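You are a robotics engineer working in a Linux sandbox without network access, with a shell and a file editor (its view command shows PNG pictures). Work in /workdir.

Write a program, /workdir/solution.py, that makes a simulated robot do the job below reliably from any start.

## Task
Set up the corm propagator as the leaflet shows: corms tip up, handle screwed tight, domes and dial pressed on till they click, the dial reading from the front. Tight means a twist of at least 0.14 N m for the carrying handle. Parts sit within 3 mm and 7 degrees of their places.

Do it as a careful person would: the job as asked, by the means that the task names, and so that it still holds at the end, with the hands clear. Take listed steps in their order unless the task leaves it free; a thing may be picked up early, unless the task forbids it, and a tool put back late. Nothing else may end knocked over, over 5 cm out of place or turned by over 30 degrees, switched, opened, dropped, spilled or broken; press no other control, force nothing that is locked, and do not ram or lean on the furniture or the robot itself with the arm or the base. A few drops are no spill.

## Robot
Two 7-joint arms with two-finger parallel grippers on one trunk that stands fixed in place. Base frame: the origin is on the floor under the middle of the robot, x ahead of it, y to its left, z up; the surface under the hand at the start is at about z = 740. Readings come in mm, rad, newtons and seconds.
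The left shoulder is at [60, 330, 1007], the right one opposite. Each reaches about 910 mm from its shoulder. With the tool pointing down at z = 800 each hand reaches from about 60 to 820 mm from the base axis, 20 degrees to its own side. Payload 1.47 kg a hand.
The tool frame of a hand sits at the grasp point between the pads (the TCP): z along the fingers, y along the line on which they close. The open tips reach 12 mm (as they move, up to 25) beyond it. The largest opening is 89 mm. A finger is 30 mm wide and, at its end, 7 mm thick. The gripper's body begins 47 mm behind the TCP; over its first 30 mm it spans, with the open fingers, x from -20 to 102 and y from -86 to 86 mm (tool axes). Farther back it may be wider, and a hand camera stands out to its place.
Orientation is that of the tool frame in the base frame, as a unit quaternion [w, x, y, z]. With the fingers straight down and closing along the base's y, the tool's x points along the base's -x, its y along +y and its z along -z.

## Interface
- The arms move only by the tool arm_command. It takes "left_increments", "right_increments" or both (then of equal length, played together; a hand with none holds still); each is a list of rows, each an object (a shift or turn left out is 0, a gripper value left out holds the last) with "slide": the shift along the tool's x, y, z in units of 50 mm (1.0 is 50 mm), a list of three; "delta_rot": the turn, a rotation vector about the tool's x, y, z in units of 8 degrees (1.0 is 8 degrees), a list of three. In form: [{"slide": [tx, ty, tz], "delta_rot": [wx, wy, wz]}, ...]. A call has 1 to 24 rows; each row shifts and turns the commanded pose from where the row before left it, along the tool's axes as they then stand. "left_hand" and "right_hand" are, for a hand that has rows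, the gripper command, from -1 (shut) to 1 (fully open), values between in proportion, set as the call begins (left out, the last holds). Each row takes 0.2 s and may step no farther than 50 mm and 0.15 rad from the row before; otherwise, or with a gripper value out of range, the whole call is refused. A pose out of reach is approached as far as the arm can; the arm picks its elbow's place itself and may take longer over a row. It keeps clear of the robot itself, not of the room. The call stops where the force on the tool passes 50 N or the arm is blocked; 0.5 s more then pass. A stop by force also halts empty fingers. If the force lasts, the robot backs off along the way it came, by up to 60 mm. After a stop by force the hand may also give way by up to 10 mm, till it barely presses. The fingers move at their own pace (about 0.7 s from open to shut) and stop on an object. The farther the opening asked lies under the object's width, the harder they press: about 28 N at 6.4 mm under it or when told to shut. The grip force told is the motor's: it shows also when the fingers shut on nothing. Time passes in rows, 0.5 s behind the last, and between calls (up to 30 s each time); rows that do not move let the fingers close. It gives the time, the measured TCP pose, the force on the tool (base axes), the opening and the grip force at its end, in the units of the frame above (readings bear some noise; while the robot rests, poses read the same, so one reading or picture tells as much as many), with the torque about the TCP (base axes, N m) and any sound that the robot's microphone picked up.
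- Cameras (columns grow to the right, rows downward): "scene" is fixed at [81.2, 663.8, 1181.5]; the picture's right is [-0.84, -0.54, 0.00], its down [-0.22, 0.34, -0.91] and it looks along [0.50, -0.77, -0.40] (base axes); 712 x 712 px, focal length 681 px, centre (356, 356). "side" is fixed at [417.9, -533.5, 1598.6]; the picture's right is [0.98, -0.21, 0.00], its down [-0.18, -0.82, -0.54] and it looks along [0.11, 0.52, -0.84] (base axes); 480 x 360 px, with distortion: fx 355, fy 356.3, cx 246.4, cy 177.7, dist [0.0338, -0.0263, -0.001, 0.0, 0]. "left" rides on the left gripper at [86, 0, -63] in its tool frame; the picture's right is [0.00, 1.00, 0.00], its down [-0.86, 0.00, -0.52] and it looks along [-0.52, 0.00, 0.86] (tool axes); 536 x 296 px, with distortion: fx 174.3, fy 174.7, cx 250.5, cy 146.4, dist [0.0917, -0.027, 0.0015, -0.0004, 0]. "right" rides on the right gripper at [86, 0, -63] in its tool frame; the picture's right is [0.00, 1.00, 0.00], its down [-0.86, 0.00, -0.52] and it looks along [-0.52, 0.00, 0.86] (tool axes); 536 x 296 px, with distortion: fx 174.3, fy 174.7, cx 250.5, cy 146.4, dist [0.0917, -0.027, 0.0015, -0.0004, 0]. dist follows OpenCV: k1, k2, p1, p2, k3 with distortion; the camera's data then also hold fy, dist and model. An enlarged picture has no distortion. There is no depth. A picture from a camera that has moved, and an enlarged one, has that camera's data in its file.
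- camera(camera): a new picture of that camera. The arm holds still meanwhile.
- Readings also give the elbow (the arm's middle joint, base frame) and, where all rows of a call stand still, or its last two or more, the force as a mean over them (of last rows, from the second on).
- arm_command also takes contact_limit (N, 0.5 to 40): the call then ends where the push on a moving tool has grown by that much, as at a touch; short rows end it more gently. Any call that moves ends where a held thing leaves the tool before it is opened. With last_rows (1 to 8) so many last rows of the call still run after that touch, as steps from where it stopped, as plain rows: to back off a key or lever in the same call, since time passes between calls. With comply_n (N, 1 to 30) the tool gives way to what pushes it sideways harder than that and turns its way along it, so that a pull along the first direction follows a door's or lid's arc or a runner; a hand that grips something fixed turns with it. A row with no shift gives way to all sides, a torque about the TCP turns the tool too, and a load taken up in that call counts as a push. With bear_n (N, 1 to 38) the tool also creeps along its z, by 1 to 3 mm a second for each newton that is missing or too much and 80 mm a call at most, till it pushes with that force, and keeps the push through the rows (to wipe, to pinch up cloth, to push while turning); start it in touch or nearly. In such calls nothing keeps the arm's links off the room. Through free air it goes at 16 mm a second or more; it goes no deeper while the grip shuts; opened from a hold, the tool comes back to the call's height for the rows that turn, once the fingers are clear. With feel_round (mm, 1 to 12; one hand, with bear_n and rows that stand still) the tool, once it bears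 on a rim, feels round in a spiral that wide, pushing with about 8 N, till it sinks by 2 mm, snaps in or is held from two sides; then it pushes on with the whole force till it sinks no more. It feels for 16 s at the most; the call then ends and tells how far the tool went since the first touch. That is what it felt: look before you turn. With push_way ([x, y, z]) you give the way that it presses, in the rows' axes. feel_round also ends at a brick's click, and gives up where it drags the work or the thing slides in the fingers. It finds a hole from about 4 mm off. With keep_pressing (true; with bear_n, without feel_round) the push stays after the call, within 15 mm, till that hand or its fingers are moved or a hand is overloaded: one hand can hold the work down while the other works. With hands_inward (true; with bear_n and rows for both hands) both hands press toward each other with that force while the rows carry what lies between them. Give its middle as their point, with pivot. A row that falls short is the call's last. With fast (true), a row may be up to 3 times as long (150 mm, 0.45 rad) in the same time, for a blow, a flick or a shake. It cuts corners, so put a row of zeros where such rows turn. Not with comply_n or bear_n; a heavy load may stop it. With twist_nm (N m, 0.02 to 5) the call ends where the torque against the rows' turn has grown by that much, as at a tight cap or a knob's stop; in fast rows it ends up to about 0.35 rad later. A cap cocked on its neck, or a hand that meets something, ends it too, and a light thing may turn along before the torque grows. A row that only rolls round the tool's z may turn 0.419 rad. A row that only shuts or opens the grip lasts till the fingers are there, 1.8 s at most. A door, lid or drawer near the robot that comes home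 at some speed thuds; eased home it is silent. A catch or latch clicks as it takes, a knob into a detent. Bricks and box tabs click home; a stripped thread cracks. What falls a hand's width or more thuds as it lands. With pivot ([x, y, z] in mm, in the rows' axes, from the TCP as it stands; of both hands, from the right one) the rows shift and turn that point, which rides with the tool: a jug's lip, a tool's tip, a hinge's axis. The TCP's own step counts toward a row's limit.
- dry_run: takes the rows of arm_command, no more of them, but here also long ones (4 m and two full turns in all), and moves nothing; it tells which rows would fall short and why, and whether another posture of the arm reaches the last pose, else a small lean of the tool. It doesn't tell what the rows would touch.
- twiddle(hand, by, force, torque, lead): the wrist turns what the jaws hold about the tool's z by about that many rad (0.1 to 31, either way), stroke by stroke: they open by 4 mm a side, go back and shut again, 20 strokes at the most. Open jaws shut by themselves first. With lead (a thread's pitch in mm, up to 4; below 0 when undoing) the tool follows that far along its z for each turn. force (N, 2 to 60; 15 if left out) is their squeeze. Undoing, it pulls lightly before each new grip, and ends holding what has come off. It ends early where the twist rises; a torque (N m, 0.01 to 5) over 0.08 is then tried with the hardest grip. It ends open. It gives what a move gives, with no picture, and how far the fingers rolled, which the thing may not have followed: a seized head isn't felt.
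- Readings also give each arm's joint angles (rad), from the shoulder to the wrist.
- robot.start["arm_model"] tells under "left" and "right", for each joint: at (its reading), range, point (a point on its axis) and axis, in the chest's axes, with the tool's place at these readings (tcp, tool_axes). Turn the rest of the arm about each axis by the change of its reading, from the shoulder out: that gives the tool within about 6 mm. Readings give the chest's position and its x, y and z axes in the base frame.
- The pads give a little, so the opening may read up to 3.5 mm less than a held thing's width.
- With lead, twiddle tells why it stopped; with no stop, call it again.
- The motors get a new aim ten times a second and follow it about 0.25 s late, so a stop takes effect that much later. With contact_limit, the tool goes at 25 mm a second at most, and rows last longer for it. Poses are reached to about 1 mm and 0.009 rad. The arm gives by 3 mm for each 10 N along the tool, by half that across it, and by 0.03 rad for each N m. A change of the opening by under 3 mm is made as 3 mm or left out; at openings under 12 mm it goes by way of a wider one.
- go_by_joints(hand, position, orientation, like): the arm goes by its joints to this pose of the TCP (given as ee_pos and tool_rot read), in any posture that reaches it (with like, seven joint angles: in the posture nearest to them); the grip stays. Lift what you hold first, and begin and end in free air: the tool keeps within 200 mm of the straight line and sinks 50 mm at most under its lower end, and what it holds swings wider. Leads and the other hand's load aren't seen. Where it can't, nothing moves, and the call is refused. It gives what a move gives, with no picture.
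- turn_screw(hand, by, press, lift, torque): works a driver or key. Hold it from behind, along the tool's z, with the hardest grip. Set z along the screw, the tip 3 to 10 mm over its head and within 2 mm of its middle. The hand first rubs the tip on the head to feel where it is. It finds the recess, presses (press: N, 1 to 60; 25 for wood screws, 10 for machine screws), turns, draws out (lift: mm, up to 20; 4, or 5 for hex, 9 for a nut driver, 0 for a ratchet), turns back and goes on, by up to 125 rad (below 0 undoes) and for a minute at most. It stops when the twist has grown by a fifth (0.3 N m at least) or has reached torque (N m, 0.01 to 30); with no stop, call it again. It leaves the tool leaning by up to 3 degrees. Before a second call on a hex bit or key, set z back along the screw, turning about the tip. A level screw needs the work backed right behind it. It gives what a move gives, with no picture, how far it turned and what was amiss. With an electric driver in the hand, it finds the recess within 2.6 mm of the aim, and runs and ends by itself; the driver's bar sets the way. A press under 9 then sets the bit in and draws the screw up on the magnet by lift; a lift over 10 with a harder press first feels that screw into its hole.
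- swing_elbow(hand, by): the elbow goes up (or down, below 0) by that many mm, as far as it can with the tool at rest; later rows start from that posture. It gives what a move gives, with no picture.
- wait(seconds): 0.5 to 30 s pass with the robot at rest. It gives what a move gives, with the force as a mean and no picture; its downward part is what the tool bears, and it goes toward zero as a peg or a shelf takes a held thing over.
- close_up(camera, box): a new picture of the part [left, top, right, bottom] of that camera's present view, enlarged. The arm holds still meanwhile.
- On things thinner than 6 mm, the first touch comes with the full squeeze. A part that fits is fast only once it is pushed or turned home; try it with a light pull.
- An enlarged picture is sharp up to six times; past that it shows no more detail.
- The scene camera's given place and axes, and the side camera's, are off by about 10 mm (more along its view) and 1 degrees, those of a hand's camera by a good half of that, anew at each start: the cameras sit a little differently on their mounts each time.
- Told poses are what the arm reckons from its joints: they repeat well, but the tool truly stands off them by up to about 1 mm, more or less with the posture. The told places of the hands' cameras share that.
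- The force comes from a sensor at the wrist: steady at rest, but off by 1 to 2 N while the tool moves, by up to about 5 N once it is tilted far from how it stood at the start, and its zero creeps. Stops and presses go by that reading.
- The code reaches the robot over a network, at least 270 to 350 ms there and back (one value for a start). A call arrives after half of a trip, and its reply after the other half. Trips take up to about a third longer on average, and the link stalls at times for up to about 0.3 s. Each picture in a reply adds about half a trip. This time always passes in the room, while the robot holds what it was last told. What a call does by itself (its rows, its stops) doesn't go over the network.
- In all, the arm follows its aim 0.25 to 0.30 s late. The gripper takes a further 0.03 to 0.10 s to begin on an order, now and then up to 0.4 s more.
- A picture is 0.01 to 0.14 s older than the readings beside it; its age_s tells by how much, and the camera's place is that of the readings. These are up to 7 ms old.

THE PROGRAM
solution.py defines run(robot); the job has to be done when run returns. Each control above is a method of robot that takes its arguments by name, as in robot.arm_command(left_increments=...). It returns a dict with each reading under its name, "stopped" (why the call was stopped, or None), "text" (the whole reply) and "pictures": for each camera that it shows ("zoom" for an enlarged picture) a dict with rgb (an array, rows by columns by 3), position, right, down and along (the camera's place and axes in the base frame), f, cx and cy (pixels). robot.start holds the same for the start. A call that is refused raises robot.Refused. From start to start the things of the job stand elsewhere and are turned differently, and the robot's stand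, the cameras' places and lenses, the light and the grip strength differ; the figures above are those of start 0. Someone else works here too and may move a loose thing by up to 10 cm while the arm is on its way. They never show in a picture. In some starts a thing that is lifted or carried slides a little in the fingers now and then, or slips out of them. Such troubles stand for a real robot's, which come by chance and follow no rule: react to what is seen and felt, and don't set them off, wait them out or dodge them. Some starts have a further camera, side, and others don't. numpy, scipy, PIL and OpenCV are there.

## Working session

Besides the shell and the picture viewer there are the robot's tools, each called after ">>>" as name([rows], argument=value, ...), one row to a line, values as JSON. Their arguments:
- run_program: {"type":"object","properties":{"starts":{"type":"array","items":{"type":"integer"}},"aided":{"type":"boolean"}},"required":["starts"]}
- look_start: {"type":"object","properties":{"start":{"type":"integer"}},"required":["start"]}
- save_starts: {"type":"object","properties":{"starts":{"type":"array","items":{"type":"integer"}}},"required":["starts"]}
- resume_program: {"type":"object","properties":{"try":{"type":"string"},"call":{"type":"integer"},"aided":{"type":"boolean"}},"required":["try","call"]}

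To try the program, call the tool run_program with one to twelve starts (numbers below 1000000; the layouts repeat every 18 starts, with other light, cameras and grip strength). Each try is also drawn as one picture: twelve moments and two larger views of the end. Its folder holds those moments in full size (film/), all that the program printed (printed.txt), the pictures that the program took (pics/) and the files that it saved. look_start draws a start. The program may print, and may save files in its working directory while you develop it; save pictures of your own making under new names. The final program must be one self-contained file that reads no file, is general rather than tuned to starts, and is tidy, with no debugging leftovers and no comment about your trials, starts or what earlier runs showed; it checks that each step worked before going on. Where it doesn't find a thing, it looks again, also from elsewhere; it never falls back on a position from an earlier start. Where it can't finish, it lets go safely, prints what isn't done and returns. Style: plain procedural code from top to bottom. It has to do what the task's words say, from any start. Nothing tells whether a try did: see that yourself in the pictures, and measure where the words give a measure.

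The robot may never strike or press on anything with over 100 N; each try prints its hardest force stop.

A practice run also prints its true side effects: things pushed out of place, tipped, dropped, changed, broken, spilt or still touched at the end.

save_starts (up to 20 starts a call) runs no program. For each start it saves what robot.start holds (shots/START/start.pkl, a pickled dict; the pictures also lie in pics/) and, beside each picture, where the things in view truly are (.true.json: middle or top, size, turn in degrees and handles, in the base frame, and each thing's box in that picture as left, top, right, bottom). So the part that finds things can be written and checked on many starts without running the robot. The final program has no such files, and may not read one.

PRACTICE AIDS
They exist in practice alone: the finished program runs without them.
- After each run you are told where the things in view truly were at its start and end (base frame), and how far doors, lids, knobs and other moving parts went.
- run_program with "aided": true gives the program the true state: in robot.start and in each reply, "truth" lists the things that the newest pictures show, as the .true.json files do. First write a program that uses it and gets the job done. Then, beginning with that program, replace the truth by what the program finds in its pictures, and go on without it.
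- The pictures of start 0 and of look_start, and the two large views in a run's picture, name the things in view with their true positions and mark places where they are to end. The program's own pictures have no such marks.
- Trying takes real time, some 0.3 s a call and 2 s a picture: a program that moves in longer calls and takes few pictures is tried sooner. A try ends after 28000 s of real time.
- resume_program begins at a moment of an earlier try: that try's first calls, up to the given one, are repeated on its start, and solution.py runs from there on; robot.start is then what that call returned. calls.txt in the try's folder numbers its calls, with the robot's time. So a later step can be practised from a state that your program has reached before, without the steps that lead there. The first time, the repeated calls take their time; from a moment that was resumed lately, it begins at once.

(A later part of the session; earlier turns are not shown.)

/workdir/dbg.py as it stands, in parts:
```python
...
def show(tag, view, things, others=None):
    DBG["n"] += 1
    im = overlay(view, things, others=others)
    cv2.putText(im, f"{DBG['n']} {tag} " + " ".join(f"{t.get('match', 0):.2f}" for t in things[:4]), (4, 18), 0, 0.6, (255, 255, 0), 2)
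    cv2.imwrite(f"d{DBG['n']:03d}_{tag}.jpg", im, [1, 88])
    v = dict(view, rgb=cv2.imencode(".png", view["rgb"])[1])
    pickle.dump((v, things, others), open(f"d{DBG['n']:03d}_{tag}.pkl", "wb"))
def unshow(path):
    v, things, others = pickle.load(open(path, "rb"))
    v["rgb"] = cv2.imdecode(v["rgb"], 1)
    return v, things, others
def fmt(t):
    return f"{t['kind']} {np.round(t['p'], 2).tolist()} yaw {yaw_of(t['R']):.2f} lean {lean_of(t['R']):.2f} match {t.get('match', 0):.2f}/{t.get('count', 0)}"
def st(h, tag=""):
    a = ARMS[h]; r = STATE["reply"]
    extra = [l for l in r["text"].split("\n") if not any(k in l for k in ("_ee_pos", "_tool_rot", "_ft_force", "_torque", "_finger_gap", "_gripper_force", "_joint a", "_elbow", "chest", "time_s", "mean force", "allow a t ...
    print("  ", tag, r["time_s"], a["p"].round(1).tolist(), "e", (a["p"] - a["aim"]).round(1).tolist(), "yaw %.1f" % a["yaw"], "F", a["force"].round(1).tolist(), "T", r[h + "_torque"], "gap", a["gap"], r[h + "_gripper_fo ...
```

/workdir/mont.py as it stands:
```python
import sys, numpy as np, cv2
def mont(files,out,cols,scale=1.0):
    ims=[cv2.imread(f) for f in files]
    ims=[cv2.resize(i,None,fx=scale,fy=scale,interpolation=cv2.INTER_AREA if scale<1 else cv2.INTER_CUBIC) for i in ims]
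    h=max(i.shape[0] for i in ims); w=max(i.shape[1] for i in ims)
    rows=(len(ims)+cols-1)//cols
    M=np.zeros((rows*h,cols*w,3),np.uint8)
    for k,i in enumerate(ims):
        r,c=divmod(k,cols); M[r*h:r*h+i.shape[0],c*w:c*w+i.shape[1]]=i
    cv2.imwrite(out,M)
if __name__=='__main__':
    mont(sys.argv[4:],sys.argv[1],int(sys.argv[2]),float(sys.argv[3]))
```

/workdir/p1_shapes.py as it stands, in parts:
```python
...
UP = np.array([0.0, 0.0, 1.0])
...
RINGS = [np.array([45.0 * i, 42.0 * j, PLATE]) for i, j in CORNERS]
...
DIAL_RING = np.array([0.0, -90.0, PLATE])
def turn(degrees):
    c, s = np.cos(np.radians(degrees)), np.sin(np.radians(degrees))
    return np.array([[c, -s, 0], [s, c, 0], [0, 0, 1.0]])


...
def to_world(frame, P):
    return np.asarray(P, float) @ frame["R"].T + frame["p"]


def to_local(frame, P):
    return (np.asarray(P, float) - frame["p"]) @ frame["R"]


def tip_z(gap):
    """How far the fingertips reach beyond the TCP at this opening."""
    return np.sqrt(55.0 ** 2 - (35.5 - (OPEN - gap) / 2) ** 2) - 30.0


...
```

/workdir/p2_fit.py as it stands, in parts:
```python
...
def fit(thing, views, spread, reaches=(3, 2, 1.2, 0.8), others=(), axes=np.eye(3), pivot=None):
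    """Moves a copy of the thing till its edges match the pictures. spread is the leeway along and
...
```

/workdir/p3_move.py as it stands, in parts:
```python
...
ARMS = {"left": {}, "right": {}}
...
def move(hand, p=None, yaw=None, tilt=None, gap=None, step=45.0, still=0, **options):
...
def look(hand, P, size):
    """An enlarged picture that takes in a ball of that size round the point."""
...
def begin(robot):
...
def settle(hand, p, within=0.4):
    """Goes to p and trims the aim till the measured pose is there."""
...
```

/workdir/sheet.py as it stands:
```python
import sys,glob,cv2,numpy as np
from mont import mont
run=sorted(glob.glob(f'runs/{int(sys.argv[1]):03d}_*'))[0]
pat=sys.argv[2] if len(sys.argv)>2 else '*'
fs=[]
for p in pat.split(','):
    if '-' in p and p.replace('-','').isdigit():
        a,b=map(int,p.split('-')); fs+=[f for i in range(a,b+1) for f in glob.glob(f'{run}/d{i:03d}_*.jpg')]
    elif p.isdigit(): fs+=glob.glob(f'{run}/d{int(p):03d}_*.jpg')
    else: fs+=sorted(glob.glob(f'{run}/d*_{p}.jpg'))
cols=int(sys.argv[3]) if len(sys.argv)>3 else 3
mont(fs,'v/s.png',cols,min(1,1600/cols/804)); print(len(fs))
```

View /workdir/runs/010_start0/film.png

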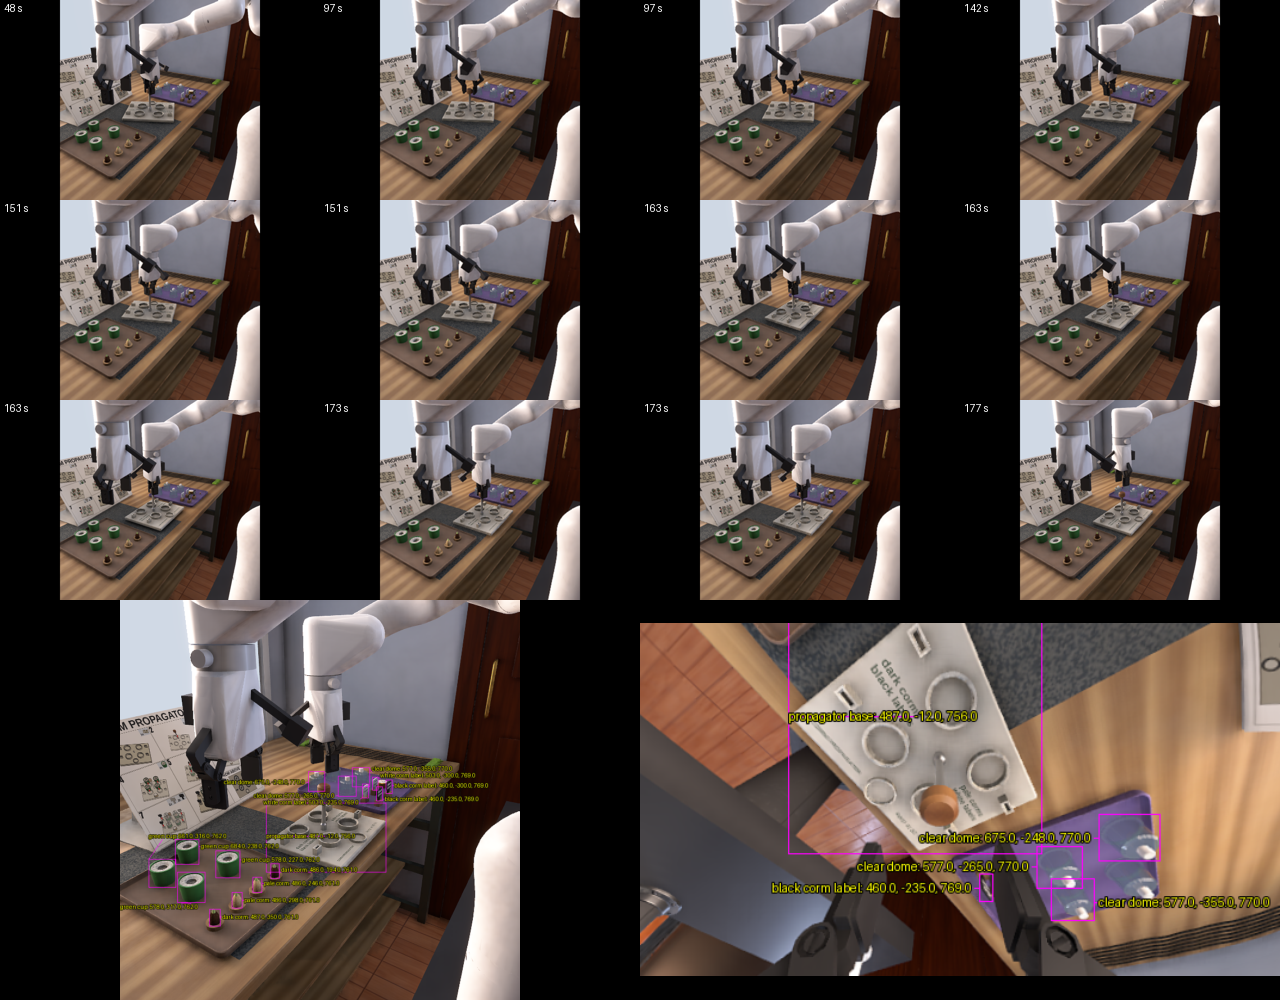

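```bash
cd /workdir && cat > x4.py <<'EOF'


def calibrate(hand, base, others=()):
    arm = ARMS[hand]
    view = look(hand, to_world(arm, (0, 0, 0)), 70)
    for rnd in range(2):
        frame = view["hands"][0]
        base = fit(base, [view], (10, 10, 10, 1, 1, 3), (8, 5, 3, 2, 1.2, .8) if rnd == 0 else (2, 1.2, .8), others)
        level = Rot.align_vectors([UP], [base["R"][:, 2]])[0].as_matrix()
        view = dict(view, R=level @ view["R"])
        base = dict(base, p=view["p"] + level @ (base["p"] - view["p"]), R=level @ base["R"])
        fingers = fit(frame, [view], (8, 8, 8, 0, 0, 1), (8, 5, 3, 2, 1.2, .8) if rnd == 0 else (1.2, .8), axes=frame["R"])
        arm["mount"] = {"p": to_local(fingers, view["p"]), "R": fingers["R"].T @ view["R"]}
        old = view
        view = dict(view, p=to_world(frame, arm["mount"]["p"]), R=frame["R"] @ arm["mount"]["R"])
        base = dict(base, p=to_world(view, to_local(old, base["p"])), R=view["R"] @ old["R"].T @ base["R"])
    show("cal", view, [base, frame])
    print(hand, arm["mount"]["p"].round(2), (arm["mount"]["p"] - arm["told_mount"]["p"]).round(2), fmt(base))
    return base


def rebegin(robot):
    r = robot.camera(camera="left"); r2 = robot.camera(camera="right")
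    r2["pictures"]["left"] = r["pictures"]["left"]
    robot.start = r2
    begin(robot)


def T(kind, x, y, z=744, yaw=0):
    return {"kind": kind, "p": np.array([x, y, z], float), "R": turn(yaw)}


def carried(h):
    arm = ARMS[h]
    return dict(arm["held"], p=to_world(arm, arm["held"]["p"]), R=arm["R"] @ arm["held"]["R"])


def pick(h, t, yaw, tips, width, opening, mid, size, rz=0):
    arm = ARMS[h]
    move(h, [arm["aim"][0], arm["aim"][1], 930])
    move(h, [t["p"][0], t["p"][1], 930], yaw, gap=opening)
    move(h, t["p"] + [0, 0, 100]); st(h)
    v = look(h, t["p"] + [0, 0, mid], size + 30)
    t = fit(t, [v], (8, 8, .3, 0, 0, rz), (8, 5, 3, 2, 1, .8)); show(t["kind"], v, [t]); print(fmt(t))
    settle(h, t["p"] + [0, 0, tips + tip_z(width)]); st(h)
    v = look(h, t["p"] + [0, 0, mid], size)
    t = fit(t, [v], (3, 3, 0.3, 0, 0, rz)); show("around", v, [t]); print(fmt(t), to_local(v["hands"][0], t["p"]).round(2))
    move(h, gap=0); st(h, "shut")
    v = look(h, t["p"] + [0, 0, mid], size)
    t = fit(t, [v], (3, 3, 0.3, 0, 0, rz)); show("shut", v, [t]); print(fmt(t), to_local(v["hands"][0], t["p"]).round(2))
    arm["held"] = dict(t, p=to_local(v["hands"][0], t["p"]), R=v["hands"][0]["R"].T @ t["R"])
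    move(h, arm["aim"] + [0, 0, 25], step=8)
    move(h, [arm["aim"][0], arm["aim"][1], 930], still=3); st(h, "lift")
    t = carried(h)
    v = look(h, t["p"] + [0, 0, mid], size)
    t = fit(t, [v], (2, 2, 2, 3, 3, rz), pivot=arm["p"] - [0, 0, 15]); show("held", v, [t]); print(fmt(t), to_local(v["hands"][0], t["p"]).round(2))


def hover(h, base, seat, yaw, above, others=()):
    arm = ARMS[h]
    move(h, np.r_[to_world(base, seat)[:2], 930], yaw)
    move(h, arm["p"] + to_world(base, seat) + [0, 0, above + 12] - carried(h)["p"]); st(h)
    v = look(h, to_world(base, seat), 150)
    b = fit(base, [v], (2, 2, 2, .2, .2, 1), others=[carried(h)] + list(others)); show("base", v, [b, carried(h)]); print(fmt(b))
    settle(h, arm["p"] + to_world(b, seat) + [0, 0, above] - carried(h)["p"]); st(h, "over")
    v = look(h, to_world(b, seat) + [0, 0, above], 60); show("over", v, [b, carried(h)])
    return b


def run(robot):
    rebegin(robot)
    base = T("base", 502, -11.5, 740, -88)
    handle = T("handle", 502, -11.5, 756)
    h = "right"; arm = ARMS[h]
    move(h, [400, -11, 930], 0, gap=89)
    move(h, [430, -11, 870]); st(h)
    base = calibrate(h, base, [handle])
    pick(h, T("dial", 510, -365), -30, 8.5, 34, 50, 10, 50)
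    b = hover(h, base, DIAL_RING, -28, 8, [handle])
    move(h, arm["aim"] - [0, 0, 12], contact_limit=3, step=1); st(h, "down"); print(to_local(b, carried(h)["p"]))
    v = look(h, to_world(b, DIAL_RING) + [0, 0, 8], 50); show("down", v, [b, carried(h)])
    for f in (6, 10, 14, 18, 24, 30):
        move(h, still=3, bear_n=f); st(h, f"press {f}"); print(to_local(b, carried(h)["p"]))
    v = look(h, to_world(b, DIAL_RING) + [0, 0, 8], 50); show("pressed", v, [b, carried(h)])
    move(h, gap=50); st(h)
    move(h, arm["aim"] + [0, 0, 40]); st(h)
    v = look(h, to_world(b, DIAL_RING) + [0, 0, 8], 50)
    t = fit(dict(kind="dial", p=to_world(b, DIAL_RING), R=b["R"]), [v], (2, 2, 2, 0, 0, 0)); show("done", v, [b, t]); print(to_local(b, t["p"]))
    move(h, [430, -330, 950], -20)
    h = "left"; arm = ARMS[h]
    move(h, [430, 100, 950], 0, gap=89)
    move(h, [430, -11, 950], 0)
    move(h, [430, -11, 870]); st(h)
    base = calibrate(h, base, [handle])
    pick(h, T("cup", 578, 227), 30, 22, 47, 64, 20, 70)
    b = hover(h, base, RINGS[0], -43 + 40, 14, [handle])
    move(h, arm["aim"] - [0, 0, 18], contact_limit=3, step=1); st(h, "down"); print(to_local(b, carried(h)["p"]))
    move(h, still=3, bear_n=6); st(h, f"press"); print(to_local(b, carried(h)["p"]))
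    move(h, gap=58); st(h)
    move(h, arm["aim"] + [0, 0, 40]); st(h)
    v = look(h, to_world(b, RINGS[0]) + [0, 0, 20], 70)
    cup = fit(dict(kind="cup", p=to_world(b, RINGS[0]), R=b["R"]), [v], (2, 2, 2, 0, 0, 0), others=[b]); show("done", v, [b, cup]); print(to_local(b, cup["p"]))
    pick(h, T("corm", 486, 194), 10, 12, 16, 30, 17, 45)
    b = hover(h, base, RINGS[0], -43 + 40, 37, [handle, cup])
    move(h, arm["aim"] - [0, 0, 18], contact_limit=3, step=1); st(h, "down"); print(to_local(b, carried(h)["p"]))
    v = look(h, to_world(b, RINGS[0]) + [0, 0, 36], 50); show("down", v, [cup, carried(h)])
    move(h, arm["aim"] + [0, 0, 1])
    move(h, gap=24); st(h)
    move(h, arm["aim"] + [0, 0, 40]); st(h)
    v = look(h, to_world(b, RINGS[0]) + [0, 0, 36], 50); show("done", v, [cup])
    robot.close_up(camera="scene", box=[300, 330, 460, 490])
    move(h, [430, 330, 950], 20)
EOF
cat p1_shapes.py p2_fit.py dbg.py p3_move.py x4.py > solution.py
```

```text
(no output)
```

>>> resume_program(try="010_start0", call=51, aided=true)

```text
start 0: the program crashed; ended at 179 s after 2 calls; force stops 0; side effects: none; picture: runs/011_start0/film.png
truly, at the start (base frame, mm): propagator base middle [578.0, -25.0, 756.0], turned 28.0 degrees; green cup middle [578.0, 317.0, 762.0], turned -90.0 degrees; dark corm middle [487.0, 350.0, 761.0], turned -90.0 degrees; black corm label middle [460.0, -235.0, 769.0], turned -90.0 degrees; green cup middle [578.0, 227.0, 762.0], turned -90.0 degrees; pale corm middle [486.0, 298.0, 761.0], turned -90.0 degrees; white corm label middle [503.0, -235.0, 769.0], turned -90.0 degrees; green cup middle [661.0, 316.0, 762.0], turned -90.0 degrees; dark corm middle [486.0, 194.0, 761.0], turned -90.0 degrees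; black corm label middle [460.0, -300.0, 769.0], turned -90.0 degrees; green cup middle [684.0, 238.0, 762.0], turned -108.0 degrees; pale corm middle [486.0, 246.0, 761.0], turned -90.0 degrees; white corm label middle [503.0, -300.0, 769.0], turned -90.0 degrees; clear dome middle [577.0, -265.0, 770.0], turned -90.0 degrees; clear dome middle [577.0, -355.0, 770.0], turned -90.0 degrees; clear dome middle [675.0, -248.0, 770.0], turned -169.0 degrees
truly, at the end (base frame, mm): propagator base middle [487.0, -12.0, 756.0], turned -88.0 degrees; green cup middle [578.0, 317.0, 762.0], turned -90.0 degrees; dark corm middle [487.0, 350.0, 761.0], turned -90.0 degrees; black corm label middle [460.0, -235.0, 769.0], turned -90.0 degrees; green cup middle [578.0, 227.0, 762.0], turned -90.0 degrees; pale corm middle [486.0, 298.0, 761.0], turned -90.0 degrees; white corm label middle [503.0, -235.0, 769.0], turned -90.0 degrees; green cup middle [661.0, 316.0, 762.0], turned -90.0 degrees; dark corm middle [486.0, 194.0, 761.0], turned -90.0 degrees; black corm label middle [460.0, -300.0, 769.0], turned -90.0 degrees; green cup middle [684.0, 238.0, 762.0], turned -108.0 degrees; pale corm middle [486.0, 246.0, 761.0], turned -90.0 degrees; white corm label middle [503.0, -300.0, 769.0], turned -90.0 degrees; clear dome middle [577.0, -265.0, 770.0], turned -90.0 degrees; clear dome middle [577.0, -355.0, 770.0], turned -90.0 degrees; clear dome middle [675.0, -248.0, 770.0], turned -169.0 degrees
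Traceback (most recent call last):
  File "solution.py", line 509, in run
    rebegin(robot)
    ~~~~~~~^^^^^^^
  File "solution.py", line 464, in rebegin
    begin(robot)
    ~~~~~^^^^^^^
  File "solution.py", line 421, in begin
    note(robot.start)
    ~~~~^^^^^^^^^^^^^
  File "solution.py", line 347, in note
    w, x, y, z = reply[hand + "_tool_rot"]
                 ~~~~~^^^^^^^^^^^^^^^^^^^^
KeyError: 'left_tool_rot'
```

```bash
cd /workdir && python3 - <<'EOF'
s=open('x4.py').read()
s=s.replace('''    r2["pictures"]["left"] = r["pictures"]["left"]
    robot.start = r2
''','''    print({k: v for k, v in r2.items() if k not in ("pictures", "truth")})
    robot.start = robot.wait(seconds=0.5)
    robot.start["pictures"] = {"left": r["pictures"]["left"], "right": r2["pictures"]["right"]}
''')
open('x4.py','w').write(s)
EOF
cat p1_shapes.py p2_fit.py dbg.py p3_move.py x4.py > solution.py
```

```text
(no output)
```

>>> resume_program(try="010_start0", call=51)

```text
start 0: the program ran to its end; ended at 305 s after 92 calls; force stops 1, the hardest at 50 N; side effects: none; picture: runs/012_start0/film.png
truly, at the start (base frame, mm): propagator base middle [578.0, -25.0, 756.0], turned 28.0 degrees; green cup middle [578.0, 317.0, 762.0], turned -90.0 degrees; dark corm middle [487.0, 350.0, 761.0], turned -90.0 degrees; black corm label middle [460.0, -235.0, 769.0], turned -90.0 degrees; green cup middle [578.0, 227.0, 762.0], turned -90.0 degrees; pale corm middle [486.0, 298.0, 761.0], turned -90.0 degrees; white corm label middle [503.0, -235.0, 769.0], turned -90.0 degrees; green cup middle [661.0, 316.0, 762.0], turned -90.0 degrees; dark corm middle [486.0, 194.0, 761.0], turned -90.0 degrees; black corm label middle [460.0, -300.0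, 769.0], turned -90.0 degrees; green cup middle [684.0, 238.0, 762.0], turned -108.0 degrees; pale corm middle [486.0, 246.0, 761.0], turned -90.0 degrees; white corm label middle [503.0, -300.0, 769.0], turned -90.0 degrees; clear dome middle [577.0, -265.0, 770.0], turned -90.0 degrees; clear dome middle [577.0, -355.0, 770.0], turned -90.0 degrees; clear dome middle [675.0, -248.0, 770.0], turned -169.0 degrees
truly, at the end (base frame, mm): propagator base middle [487.0, -11.0, 756.0], turned -88.0 degrees; green cup middle [578.0, 317.0, 762.0], turned -90.0 degrees; dark corm middle [487.0, 350.0, 761.0], turned -90.0 degrees; black corm label middle [460.0, -235.0, 769.0], turned -90.0 degrees; green cup middle [459.0, 32.0, 774.0], turned -124.0 degrees; pale corm middle [486.0, 298.0, 761.0], turned -90.0 degrees; white corm label middle [503.0, -235.0, 769.0], turned -90.0 degrees; green cup middle [661.0, 316.0, 762.0], turned -90.0 degrees; dark corm middle [459.0, 33.0, 798.0], turned -105.0 degrees; black corm label middle [460.0, -300.0, 769.0], turned -90.0 degrees; green cup middle [684.0, 238.0, 762.0], turned -108.0 degrees; pale corm middle [486.0, 246.0, 761.0], turned -90.0 degrees; white corm label middle [503.0, -300.0, 769.0], turned -90.0 degrees; clear dome middle [577.0, -265.0, 770.0], turned -90.0 degrees; clear dome middle [590.0, -390.0, 770.0], turned -91.0 degrees; clear dome middle [675.0, -248.0, 770.0], turned -169.0 degrees
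-0.07, -0.03, -0.01] gap 57.6 0.1 j3,7 -0.101 -2.573 None ['stops so far: 1, the hardest at 50 N']
[-44.18675796 -41.84709181  16.35780351]
    274.8 [485.8, 194.7, 840.9] e [-0.2, 0.7, -3.1] yaw 10.0 F [-0.3, 0.0, 0.7] T [-0.01, -0.03, 0.0] gap 29.6 0.1 j3,7 -0.218 -2.686 None ['stops so far: 1, the hardest at 50 N']
corm [486.49, 194.29, 744.0] yaw 0.00 lean 0.00 match 0.83/64
    280.3 [486.8, 194.7, 781.1] e [0.3, 0.4, 0.1] yaw 10.0 F [-0.7, -0.4, 0.5] T [0.05, -0.09, 0.0] gap 29.6 0.1 j3,7 -0.251 -2.747 None ['stops so far: 1, the hardest at 50 N']
corm [486.12, 194.5, 743.97] yaw 0.00 lean 0.00 match 0.79/63 [ 1.14 -0.32 37.  ]
   shut 282.1 [486.8, 194.7, 781.0] e [0.3, 0.4, 0.0] yaw 10.0 F [-0.6, -0.3, 0.6] T [0.04, -0.06, 0.0] gap 15.7 27.3 j3,7 -0.251 -2.747 None ['stops so far: 1, the hardest at 50 N']
corm [486.33, 194.97, 743.97] yaw 0.00 lean 0.00 match 0.66/43 [ 0.85  0.12 37.  ]
   lift 286.6 [487.0, 193.8, 929.3] e [0.5, -0.5, -0.7] yaw 10.0 F [0.1, 0.0, 0.6] T [0.0, 0.03, 0.0] gap 15.7 27.9 j3,7 -0.255 -2.651 None ['stops so far: 1, the hardest at 50 N']
corm [488.81, 194.34, 891.86] yaw -0.10 lean 3.16 match 1.00/44 [-1.42 -0.12 37.52]
    290.2 [459.9, 33.2, 841.7] e [-0.0, -0.0, 0.4] yaw -3.0 F [-0.1, -0.3, 0.2] T [0.04, 0.01, 0.0] gap 15.7 27.9 j3,7 -0.12 -2.587 None ['stops so far: 1, the hardest at 50 N']
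base [503.02, -10.13, 739.59] yaw -87.95 lean 0.05 match 0.78/422
   over 292.1 [460.0, 33.4, 829.4] e [-0.1, 0.1, -0.2] yaw -3.0 F [-0.3, 0.1, 0.6] T [-0.03, -0.02, 0.01] gap 15.7 28.2 j3,7 -0.115 -2.588 None ['stops so far: 1, the hardest at 50 N']
   down 296.2 [460.4, 32.8, 817.9] e [0.0, 0.0, 0.0] yaw -3.2 F [-0.3, -0.4, 0.7] T [0.04, -0.05, 0.01] gap 15.7 27.9 j3,7 -0.11 -2.592 stopped in row 14 (left hand): the force on the tool changed by as much as was asked; the commanded pose now lies on the row's line, as far along as the tool got ['stops so far: 1, the hardest at 50 N', "stopped in row 14 (left hand): the force on the tool changed by as much as was asked; the commanded pose now lies on the row's line, as far along as the tool got"]
[-44.56069172 -41.65547369  41.28825818]
    299.3 [460.8, 33.1, 818.8] e [0.4, 0.3, -0.1] yaw -3.2 F [0.0, 0.2, 0.3] T [-0.04, 0.02, 0.0] gap 24.3 0.1 j3,7 -0.11 -2.592 None ['stops so far: 1, the hardest at 50 N']
    300.4 [459.9, 33.3, 858.8] e [-0.5, 0.5, -0.1] yaw -3.2 F [-0.2, 0.1, 0.8] T [-0.02, -0.01, 0.0] gap 24.3 0.1 j3,7 -0.106 -2.58 None ['stops so far: 1, the hardest at 50 N']
```

```bash
cd /workdir && sed -e "s/\['stops so far[^]]*\]//" -e 's/the force on the tool changed by as much.*/CONTACT/' runs/012_start0/printed.txt | cut -c1-330 | head -60; python3 sheet.py 12 1-12 3
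```

```text
{'stopped': None, 'text': 'taken', 'taken': ''}
    185.0 [430.6, -10.1, 869.9] e [0.6, 0.9, -0.1] yaw 0.0 F [0.1, 0.3, 0.3] T [-0.04, 0.0, 0.0] gap 88.8 0.1 j3,7 0.438 -2.328 None []
right [ 90.81   1.12 -63.32] [ 3.76  1.93 -0.36] base [502.76, -9.29, 740.39] yaw -88.40 lean 0.00 match 0.89/503
    191.2 [508.9, -364.7, 844.2] e [-1.1, 0.3, 0.2] yaw -30.0 F [0.1, 0.4, 0.1] T [-0.06, -0.01, -0.01] gap 49.9 0.0 j3,7 0.031 -2.676 None []
dial [512.41, -366.81, 744.08] yaw 0.00 lean 0.00 match 0.95/134
    193.2 [512.4, -366.8, 776.7] e [-0.0, 0.0, -0.3] yaw -30.0 F [0.1, 0.0, 0.1] T [-0.01, -0.01, 0.0] gap 49.9 0.1 j3,7 0.03 -2.667 None []
dial [512.74, -366.98, 744.53] yaw 0.00 lean 0.00 match 0.96/134 [-0.6  -1.23 32.18]
   shut 195.1 [511.6, -366.8, 776.7] e [-0.8, 0.0, -0.3] yaw -30.0 F [0.0, 0.0, 0.8] T [-0.05, -0.02, 0.0] gap 33.6 27.8 j3,7 0.03 -2.667 None []
dial [512.96, -365.61, 744.86] yaw 0.00 lean 0.00 match 0.95/113 [-0.15  0.1  32.08]
   lift 199.6 [511.1, -366.5, 930.0] e [-1.3, 0.3, 0.0] yaw -30.0 F [-0.2, 0.2, -0.1] T [-0.03, -0.04, 0.0] gap 33.6 27.7 j3,7 0.042 -2.686 None []
dial [511.79, -364.78, 899.15] yaw 0.06 lean 0.78 match 0.96/113 [ 0.98  0.05 31.15]
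    204.7 [411.2, -11.2, 807.1] e [-0.9, 0.4, -1.4] yaw -28.0 F [-0.3, -0.1, -0.1] T [0.02, -0.06, -0.01] gap 33.6 27.5 j3,7 0.428 -1.751 None []
base [502.91, -10.02, 740.31] yaw -88.45 lean 0.22 match 0.86/400
   over 207.8 [412.6, -12.1, 796.6] e [0.4, 0.2, 0.1] yaw -28.0 F [-0.1, 0.2, 0.1] T [-0.04, -0.02, 0.0] gap 33.6 27.2 j3,7 0.417 -1.74 None []
   down 210.3 [412.8, -12.0, 794.0] e [0.0, 0.0, 0.0] yaw -28.2 F [-0.1, -0.4, 0.4] T [-0.02, -0.01, 0.0] gap 33.6 27.9 j3,7 0.415 -1.737 stopped in row 5 (right hand): CONTACT
[ -0.32758962 -89.44900612  21.46930722]
   press 6 212.6 [413.2, -12.4, 793.4] e [0.0, 0.0, 0.0] yaw -28.1 F [-2.1, -2.9, 6.0] T [-0.03, 0.0, 0.01] gap 33.6 27.7 j3,7 0.412 -1.726 None []
[  0.41047885 -89.08318511  20.87573437]
   press 10 214.4 [413.1, -12.9, 793.1] e [0.0, 0.0, 0.0] yaw -28.2 F [-3.5, -5.0, 9.6] T [-0.07, -0.03, 0.02] gap 33.6 28.0 j3,7 0.415 -1.738 None []
[  0.41541524 -89.05822121  20.57467375]
   press 14 216.1 [413.2, -12.7, 792.9] e [0.0, 0.0, 0.0] yaw -28.1 F [-4.3, -5.9, 13.6] T [-0.05, 0.04, 0.01] gap 33.6 28.2 j3,7 0.41 -1.726 None []
[  0.54406009 -88.97688144  20.37668196]
   press 18 217.9 [413.4, -13.4, 791.5] e [0.0, 0.0, 0.0] yaw -28.2 F [-6.5, -7.9, 17.7] T [-0.08, -0.03, -0.01] gap 33.6 27.7 j3,7 0.408 -1.721 None []
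[  1.35131966 -88.68786344  18.98407638]
   press 24 219.5 [413.5, -13.0, 787.9] e [0.0, 0.0, 0.0] yaw -28.2 F [0.3, -0.1, 0.0] T [0.0, -0.02, 0.0] gap 33.6 27.5 j3,7 0.408 -1.724 stopped in row 4 (right hand): the force on the tool passed its limit at 50 N (the readings are from after the stop); the commanded pose is now the measured one ['heard: snap', 'stops so far:
[  0.897638   -88.81786382  15.37525543]
   press 30 221.2 [413.6, -13.0, 787.8] e [0.0, 0.0, 0.0] yaw -28.0 F [-11.3, -11.8, 32.5] T [-0.08, 0.29, 0.05] gap 33.6 27.7 j3,7 0.41 -1.724 None 
[  0.85464258 -88.63775421  15.27663376]
    224.6 [414.5, -11.0, 779.7] e [0.9, 2.0, -8.1] yaw -28.0 F [-4.4, -2.0, 18.0] T [-0.14, 0.37, -0.04] gap 49.6 7.7 j3,7 0.405 -1.712 None ['heard: pop', 'stops so far: 1, the hardest at 50 N']
    226.2 [413.9, -13.3, 813.8] e [0.3, -0.3, -14.0] yaw -28.0 F [-0.1, 0.4, 0.0] T [-0.06, -0.04, 0.0] gap 50.9 0.0 j3,7 0.44 -1.751 None 
[ -0.99314451 -88.36253592  18.07328816]
    234.3 [429.8, -10.7, 870.4] e [-0.2, 0.3, 0.4] yaw 0.0 F [-0.5, -0.2, 0.8] T [0.01, -0.05, 0.01] gap 88.8 0.0 j3,7 -0.054 -2.41 None 
left [ 90.9   -2.43 -65.23] [ 5.05 -2.39 -0.79] base [502.91, -10.27, 739.29] yaw -87.99 lean 0.00 match 0.88/486
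    240.2 [577.9, 226.8, 844.2] e [-0.1, -0.2, 0.2] yaw 30.0 F [-0.3, -0.1, 0.2] T [0.01, -0.05, 0.0] gap 64.0 0.0 j3,7 -0.325 -2.525 None 
cup [578.84, 226.9, 743.86] yaw 0.00 lean 0.00 match 0.99/187
    244.5 [578.8, 226.5, 789.2] e [-0.0, -0.4, 0.3] yaw 30.0 F [-0.3, 0.2, 0.1] T [-0.04, -0.05, -0.01] gap 64.0 0.2 j3,7 -0.284 -2.553 None 
cup [578.88, 227.16, 743.63] yaw 0.00 lean 0.00 match 0.96/187 [-3.000e-02  7.100e-01  4.527e+01]
   shut 247.2 [578.5, 226.8, 789.0] e [-0.3, -0.1, 0.1] yaw 30.0 F [-0.9, 0.2, 3.0] T [-0.05, -0.06, -0.01] gap 46.1 27.9 j3,7 -0.283 -2.557 None 
cup [579.34, 227.2, 743.66] yaw 0.00 lean 0.00 match 0.93/174 [-0.33  0.14 45.41]
   lift 251.8 [578.4, 227.1, 929.9] e [-0.4, 0.2, -0.1] yaw 30.0 F [-0.6, 0.1, -0.2] T [-0.03, -0.07, 0.0] gap 46.1 27.5 j3,7 -0.3 -2.478 None 
cup [579.02, 227.24, 884.1] yaw 0.01 lean 0.37 match 0.93/174 [-0.47  0.21 45.43]
    256.1 [458.5, 33.0, 825.4] e [-0.3, 0.1, -1.3] yaw -3.0 F [-0.4, -0.4, 0.4] T [0.06, -0.05, 0.0] gap 46.1 27.8 j3,7 -0.119 -2.581 None 
base [502.96, -10.25, 739.38] yaw -87.95 lean 0.04 match 0.76/429
   over 260.2 [458.9, 32.6, 814.9] e [0.1, -0.3, 0.1] yaw -3.0 F [-0.5, 0.1, 0.4] T [-0.04, -0.05, 0.0] gap 46.1 27.7 j3,7 -0.113 -2.583 None 
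   down 265.1 [458.5, 32.6, 801.0] e [0.0, 0.0, 0.0] yaw -3.0 F [-0.2, -0.1, 0.9] T [-0.01, -0.04, 0.01] gap 46.1 27.9 j3,7 -0.106 -2.585 stopped in row 17 (left hand): CONTACT
[-44.6076771  -42.28174895  16.20374278]
   press 266.8 [459.2, 32.1, 800.9] e [0.0, 0.0, 0.0] yaw -3.0 F [-1.5, 1.1, 5.9] T [-0.06, -0.02, -0.01] gap 46.1 28.4 j3,7 -0.105 -2.588 None 
[-43.99232868 -41.60567685  16.10358572]
    268.6 [458.7, 33.0, 797.7] e [-0.5, 0.9, -3.2] yaw -3.0 F [-0.4, -0.4, 0.5] T [0.05, -0.03, 0.0] gap 57.6 0.0 j3,7 -0.103 -2.587 None 
    269.7 [458.2, 32.9, 837.7] e [-1.0, 0.8, -3.2] yaw -3.0 F [-0.3, 0.5, 0.6] T [-0.07, -0.03, -0.01] gap 57.6 0.1 j3,7 -0.101 -2.573 None 
[-44.18675796 -41.84709181  16.35780351]
    274.8 [485.8, 194.7, 840.9] e [-0.2, 0.7, -3.1] yaw 10.0 F [-0.3, 0.0, 0.7] T [-0.01, -0.03, 0.0] gap 29.6 0.1 j3,7 -0.218 -2.686 None 
corm [486.49, 194.29, 744.0] yaw 0.00 lean 0.00 match 0.83/64
    280.3 [486.8, 194.7, 781.1] e [0.3, 0.4, 0.1] yaw 10.0 F [-0.7, -0.4, 0.5] T [0.05, -0.09, 0.0] gap 29.6 0.1 j3,7 -0.251 -2.747 None 
corm [486.12, 194.5, 743.97] yaw 0.00 lean 0.00 match 0.79/63 [ 1.14 -0.32 37.  ]
   shut 282.1 [486.8, 194.7, 781.0] e [0.3, 0.4, 0.0] yaw 10.0 F [-0.6, -0.3, 0.6] T [0.04, -0.06, 0.0] gap 15.7 27.3 j3,7 -0.251 -2.747 None 
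corm [486.33, 194.97, 743.97] yaw 0.00 lean 0.00 match 0.66/43 [ 0.85  0.12 37.  ]
   lift 286.6 [487.0, 193.8, 929.3] e [0.5, -0.5, -0.7] yaw 10.0 F [0.1, 0.0, 0.6] T [0.0, 0.03, 0.0] gap 15.7 27.9 j3,7 -0.255 -2.651 None 
corm [488.81, 194.34, 891.86] yaw -0.10 lean 3.16 match 1.00/44 [-1.42 -0.12 37.52]
    290.2 [459.9, 33.2, 841.7] e [-0.0, -0.0, 0.4] yaw -3.0 F [-0.1, -0.3, 0.2] T [0.04, 0.01, 0.0] gap 15.7 27.9 j3,7 -0.12 -2.587 None 
12
```

View /workdir/v/s.png

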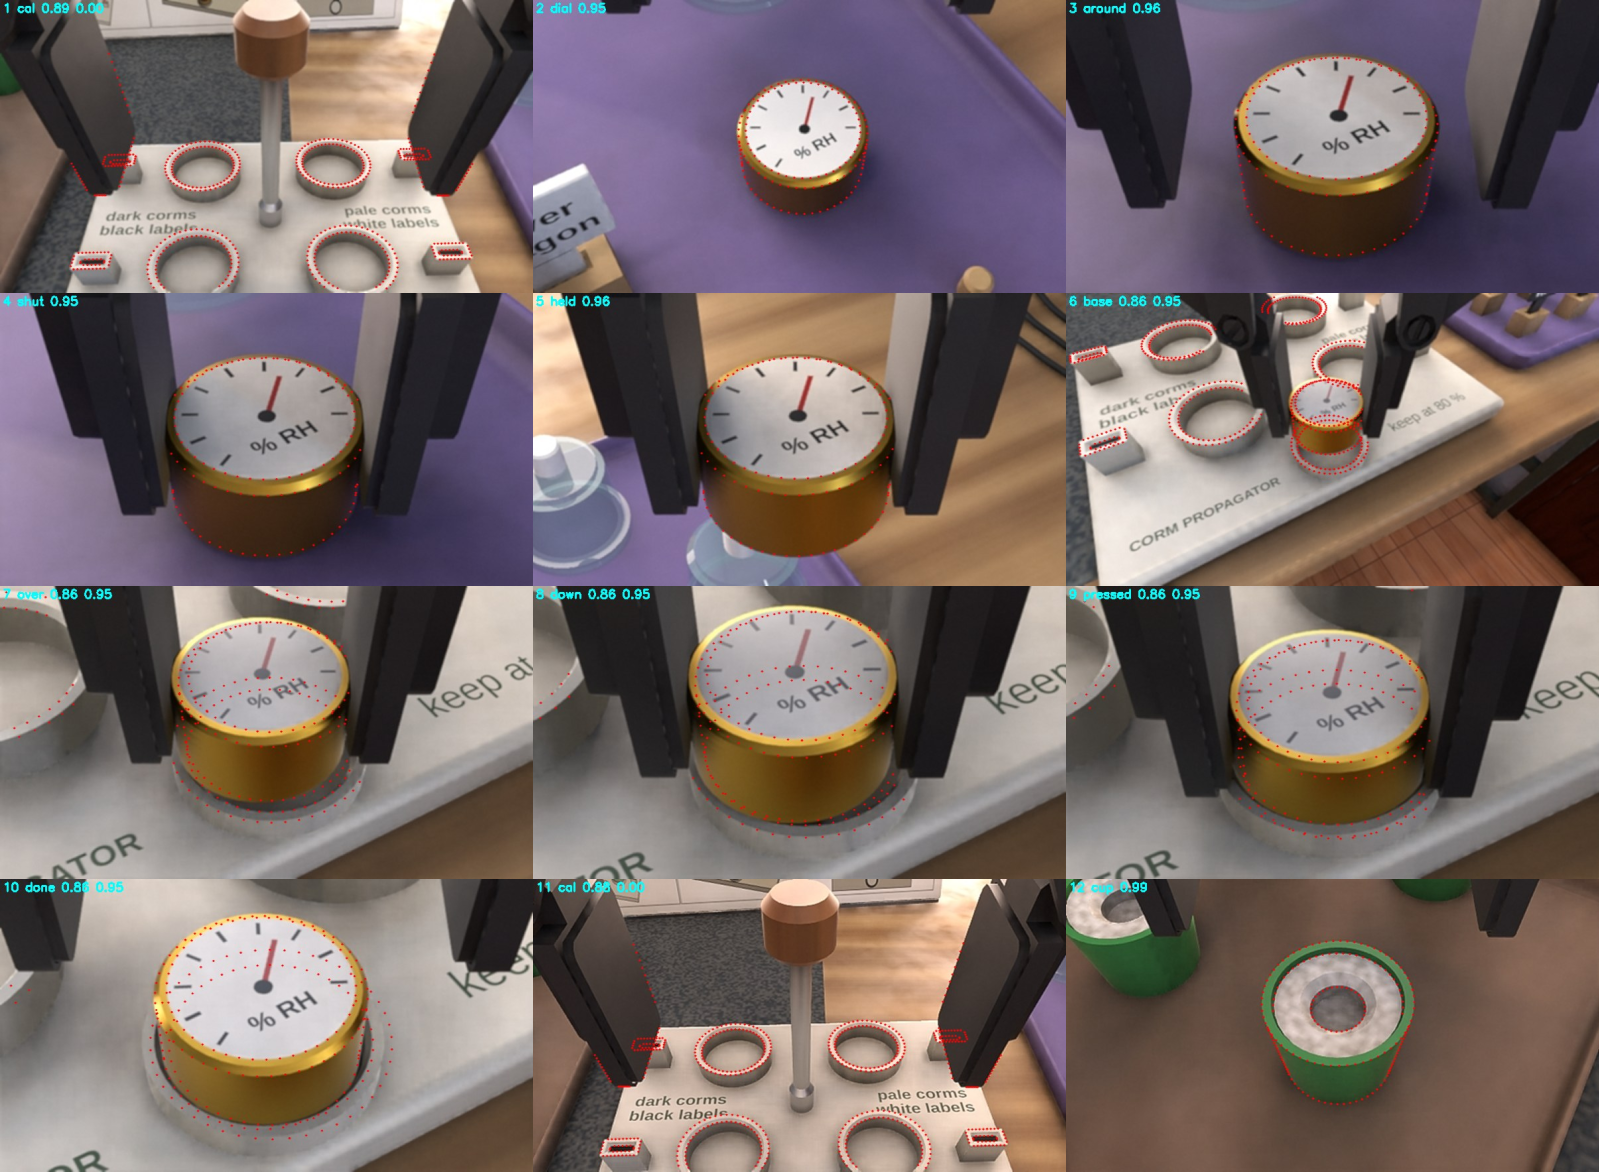

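```bash
cd /workdir && python3 sheet.py 12 13-27 3; ls runs/012_start0/film runs/012_start0/pics | head -60; cat > /tmp/a.py <<'EOF'
exec(open('/workdir/p1_shapes.py').read()+open('/workdir/p2_fit.py').read()+open('/workdir/dbg.py').read())
import glob
for f in sorted(glob.glob('/workdir/runs/012_start0/d*.pkl')):
    v,t,o=unshow(f); print(f[-16:], v['hands'][0]['p'].round(2), round(v['f']))
EOF
python3 /tmp/a.py
```

```text
14
runs/012_start0/film:
00_176s.png
01_185s.png
02_195s.png
03_207s.png
04_218s.png
05_231s.png
06_244s.png
07_258s.png
08_272s.png
09_287s.png
10_305s.png
11_305s.png

runs/012_start0/pics:
068_left.json
068_left.png
069_right.json
069_right.png
073_zoom.json
073_zoom.png
078_zoom.json
078_zoom.png
080_zoom.json
080_zoom.png
083_zoom.json
083_zoom.png
086_zoom.json
086_zoom.png
089_zoom.json
089_zoom.png
093_zoom.json
093_zoom.png
095_zoom.json
095_zoom.png
103_zoom.json
103_zoom.png
106_zoom.json
106_zoom.png
112_zoom.json
112_zoom.png
116_zoom.json
116_zoom.png
121_zoom.json
121_zoom.png
123_zoom.json
123_zoom.png
126_zoom.json
126_zoom.png
129_zoom.json
129_zoom.png
134_zoom.json
134_zoom.png
139_zoom.json
139_zoom.png
144_zoom.json
144_zoom.png
149_zoom.json
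149_zoom.png
151_zoom.json
rt0/d001_cal.pkl [430.89  -8.57 869.73] 361
t0/d002_dial.pkl [ 509.75 -363.52  844.39] 669
/d003_around.pkl [ 512.16 -365.31  776.69] 694
t0/d004_shut.pkl [ 512.09 -365.31  776.93] 693
t0/d005_held.pkl [ 512.02 -365.01  930.32] 692
t0/d006_base.pkl [412.28 -10.04 807.41] 262
t0/d007_over.pkl [413.38 -10.56 796.83] 627
t0/d008_down.pkl [413.37 -10.57 794.32] 737
d009_pressed.pkl [414.41 -11.71 787.9 ] 697
t0/d010_done.pkl [414.65 -12.24 814.12] 850
rt0/d011_cal.pkl [429.82 -10.19 869.75] 373
rt0/d012_cup.pkl [577.84 226.93 843.67] 513
/d013_around.pkl [579.07 226.51 788.9 ] 514
t0/d014_shut.pkl [578.91 226.97 789.07] 515
t0/d015_held.pkl [578.54 226.83 929.53] 515
t0/d016_base.pkl [458.46  33.22 825.47] 291
t0/d017_over.pkl [459.06  32.83 814.68] 687
t0/d018_done.pkl [458.54  32.75 837.85] 660
t0/d019_corm.pkl [485.64 194.98 840.54] 684
/d020_around.pkl [486.97 194.98 780.98] 747
t0/d021_shut.pkl [486.96 194.98 780.98] 746
t0/d022_held.pkl [487.16 194.2  929.37] 746
t0/d023_base.pkl [459.28  33.69 840.94] 317
t0/d024_over.pkl [459.78  33.53 829.03] 642
t0/d025_down.pkl [460.59  33.11 817.65] 706
t0/d026_done.pkl [460.41  33.39 858.88] 952
```

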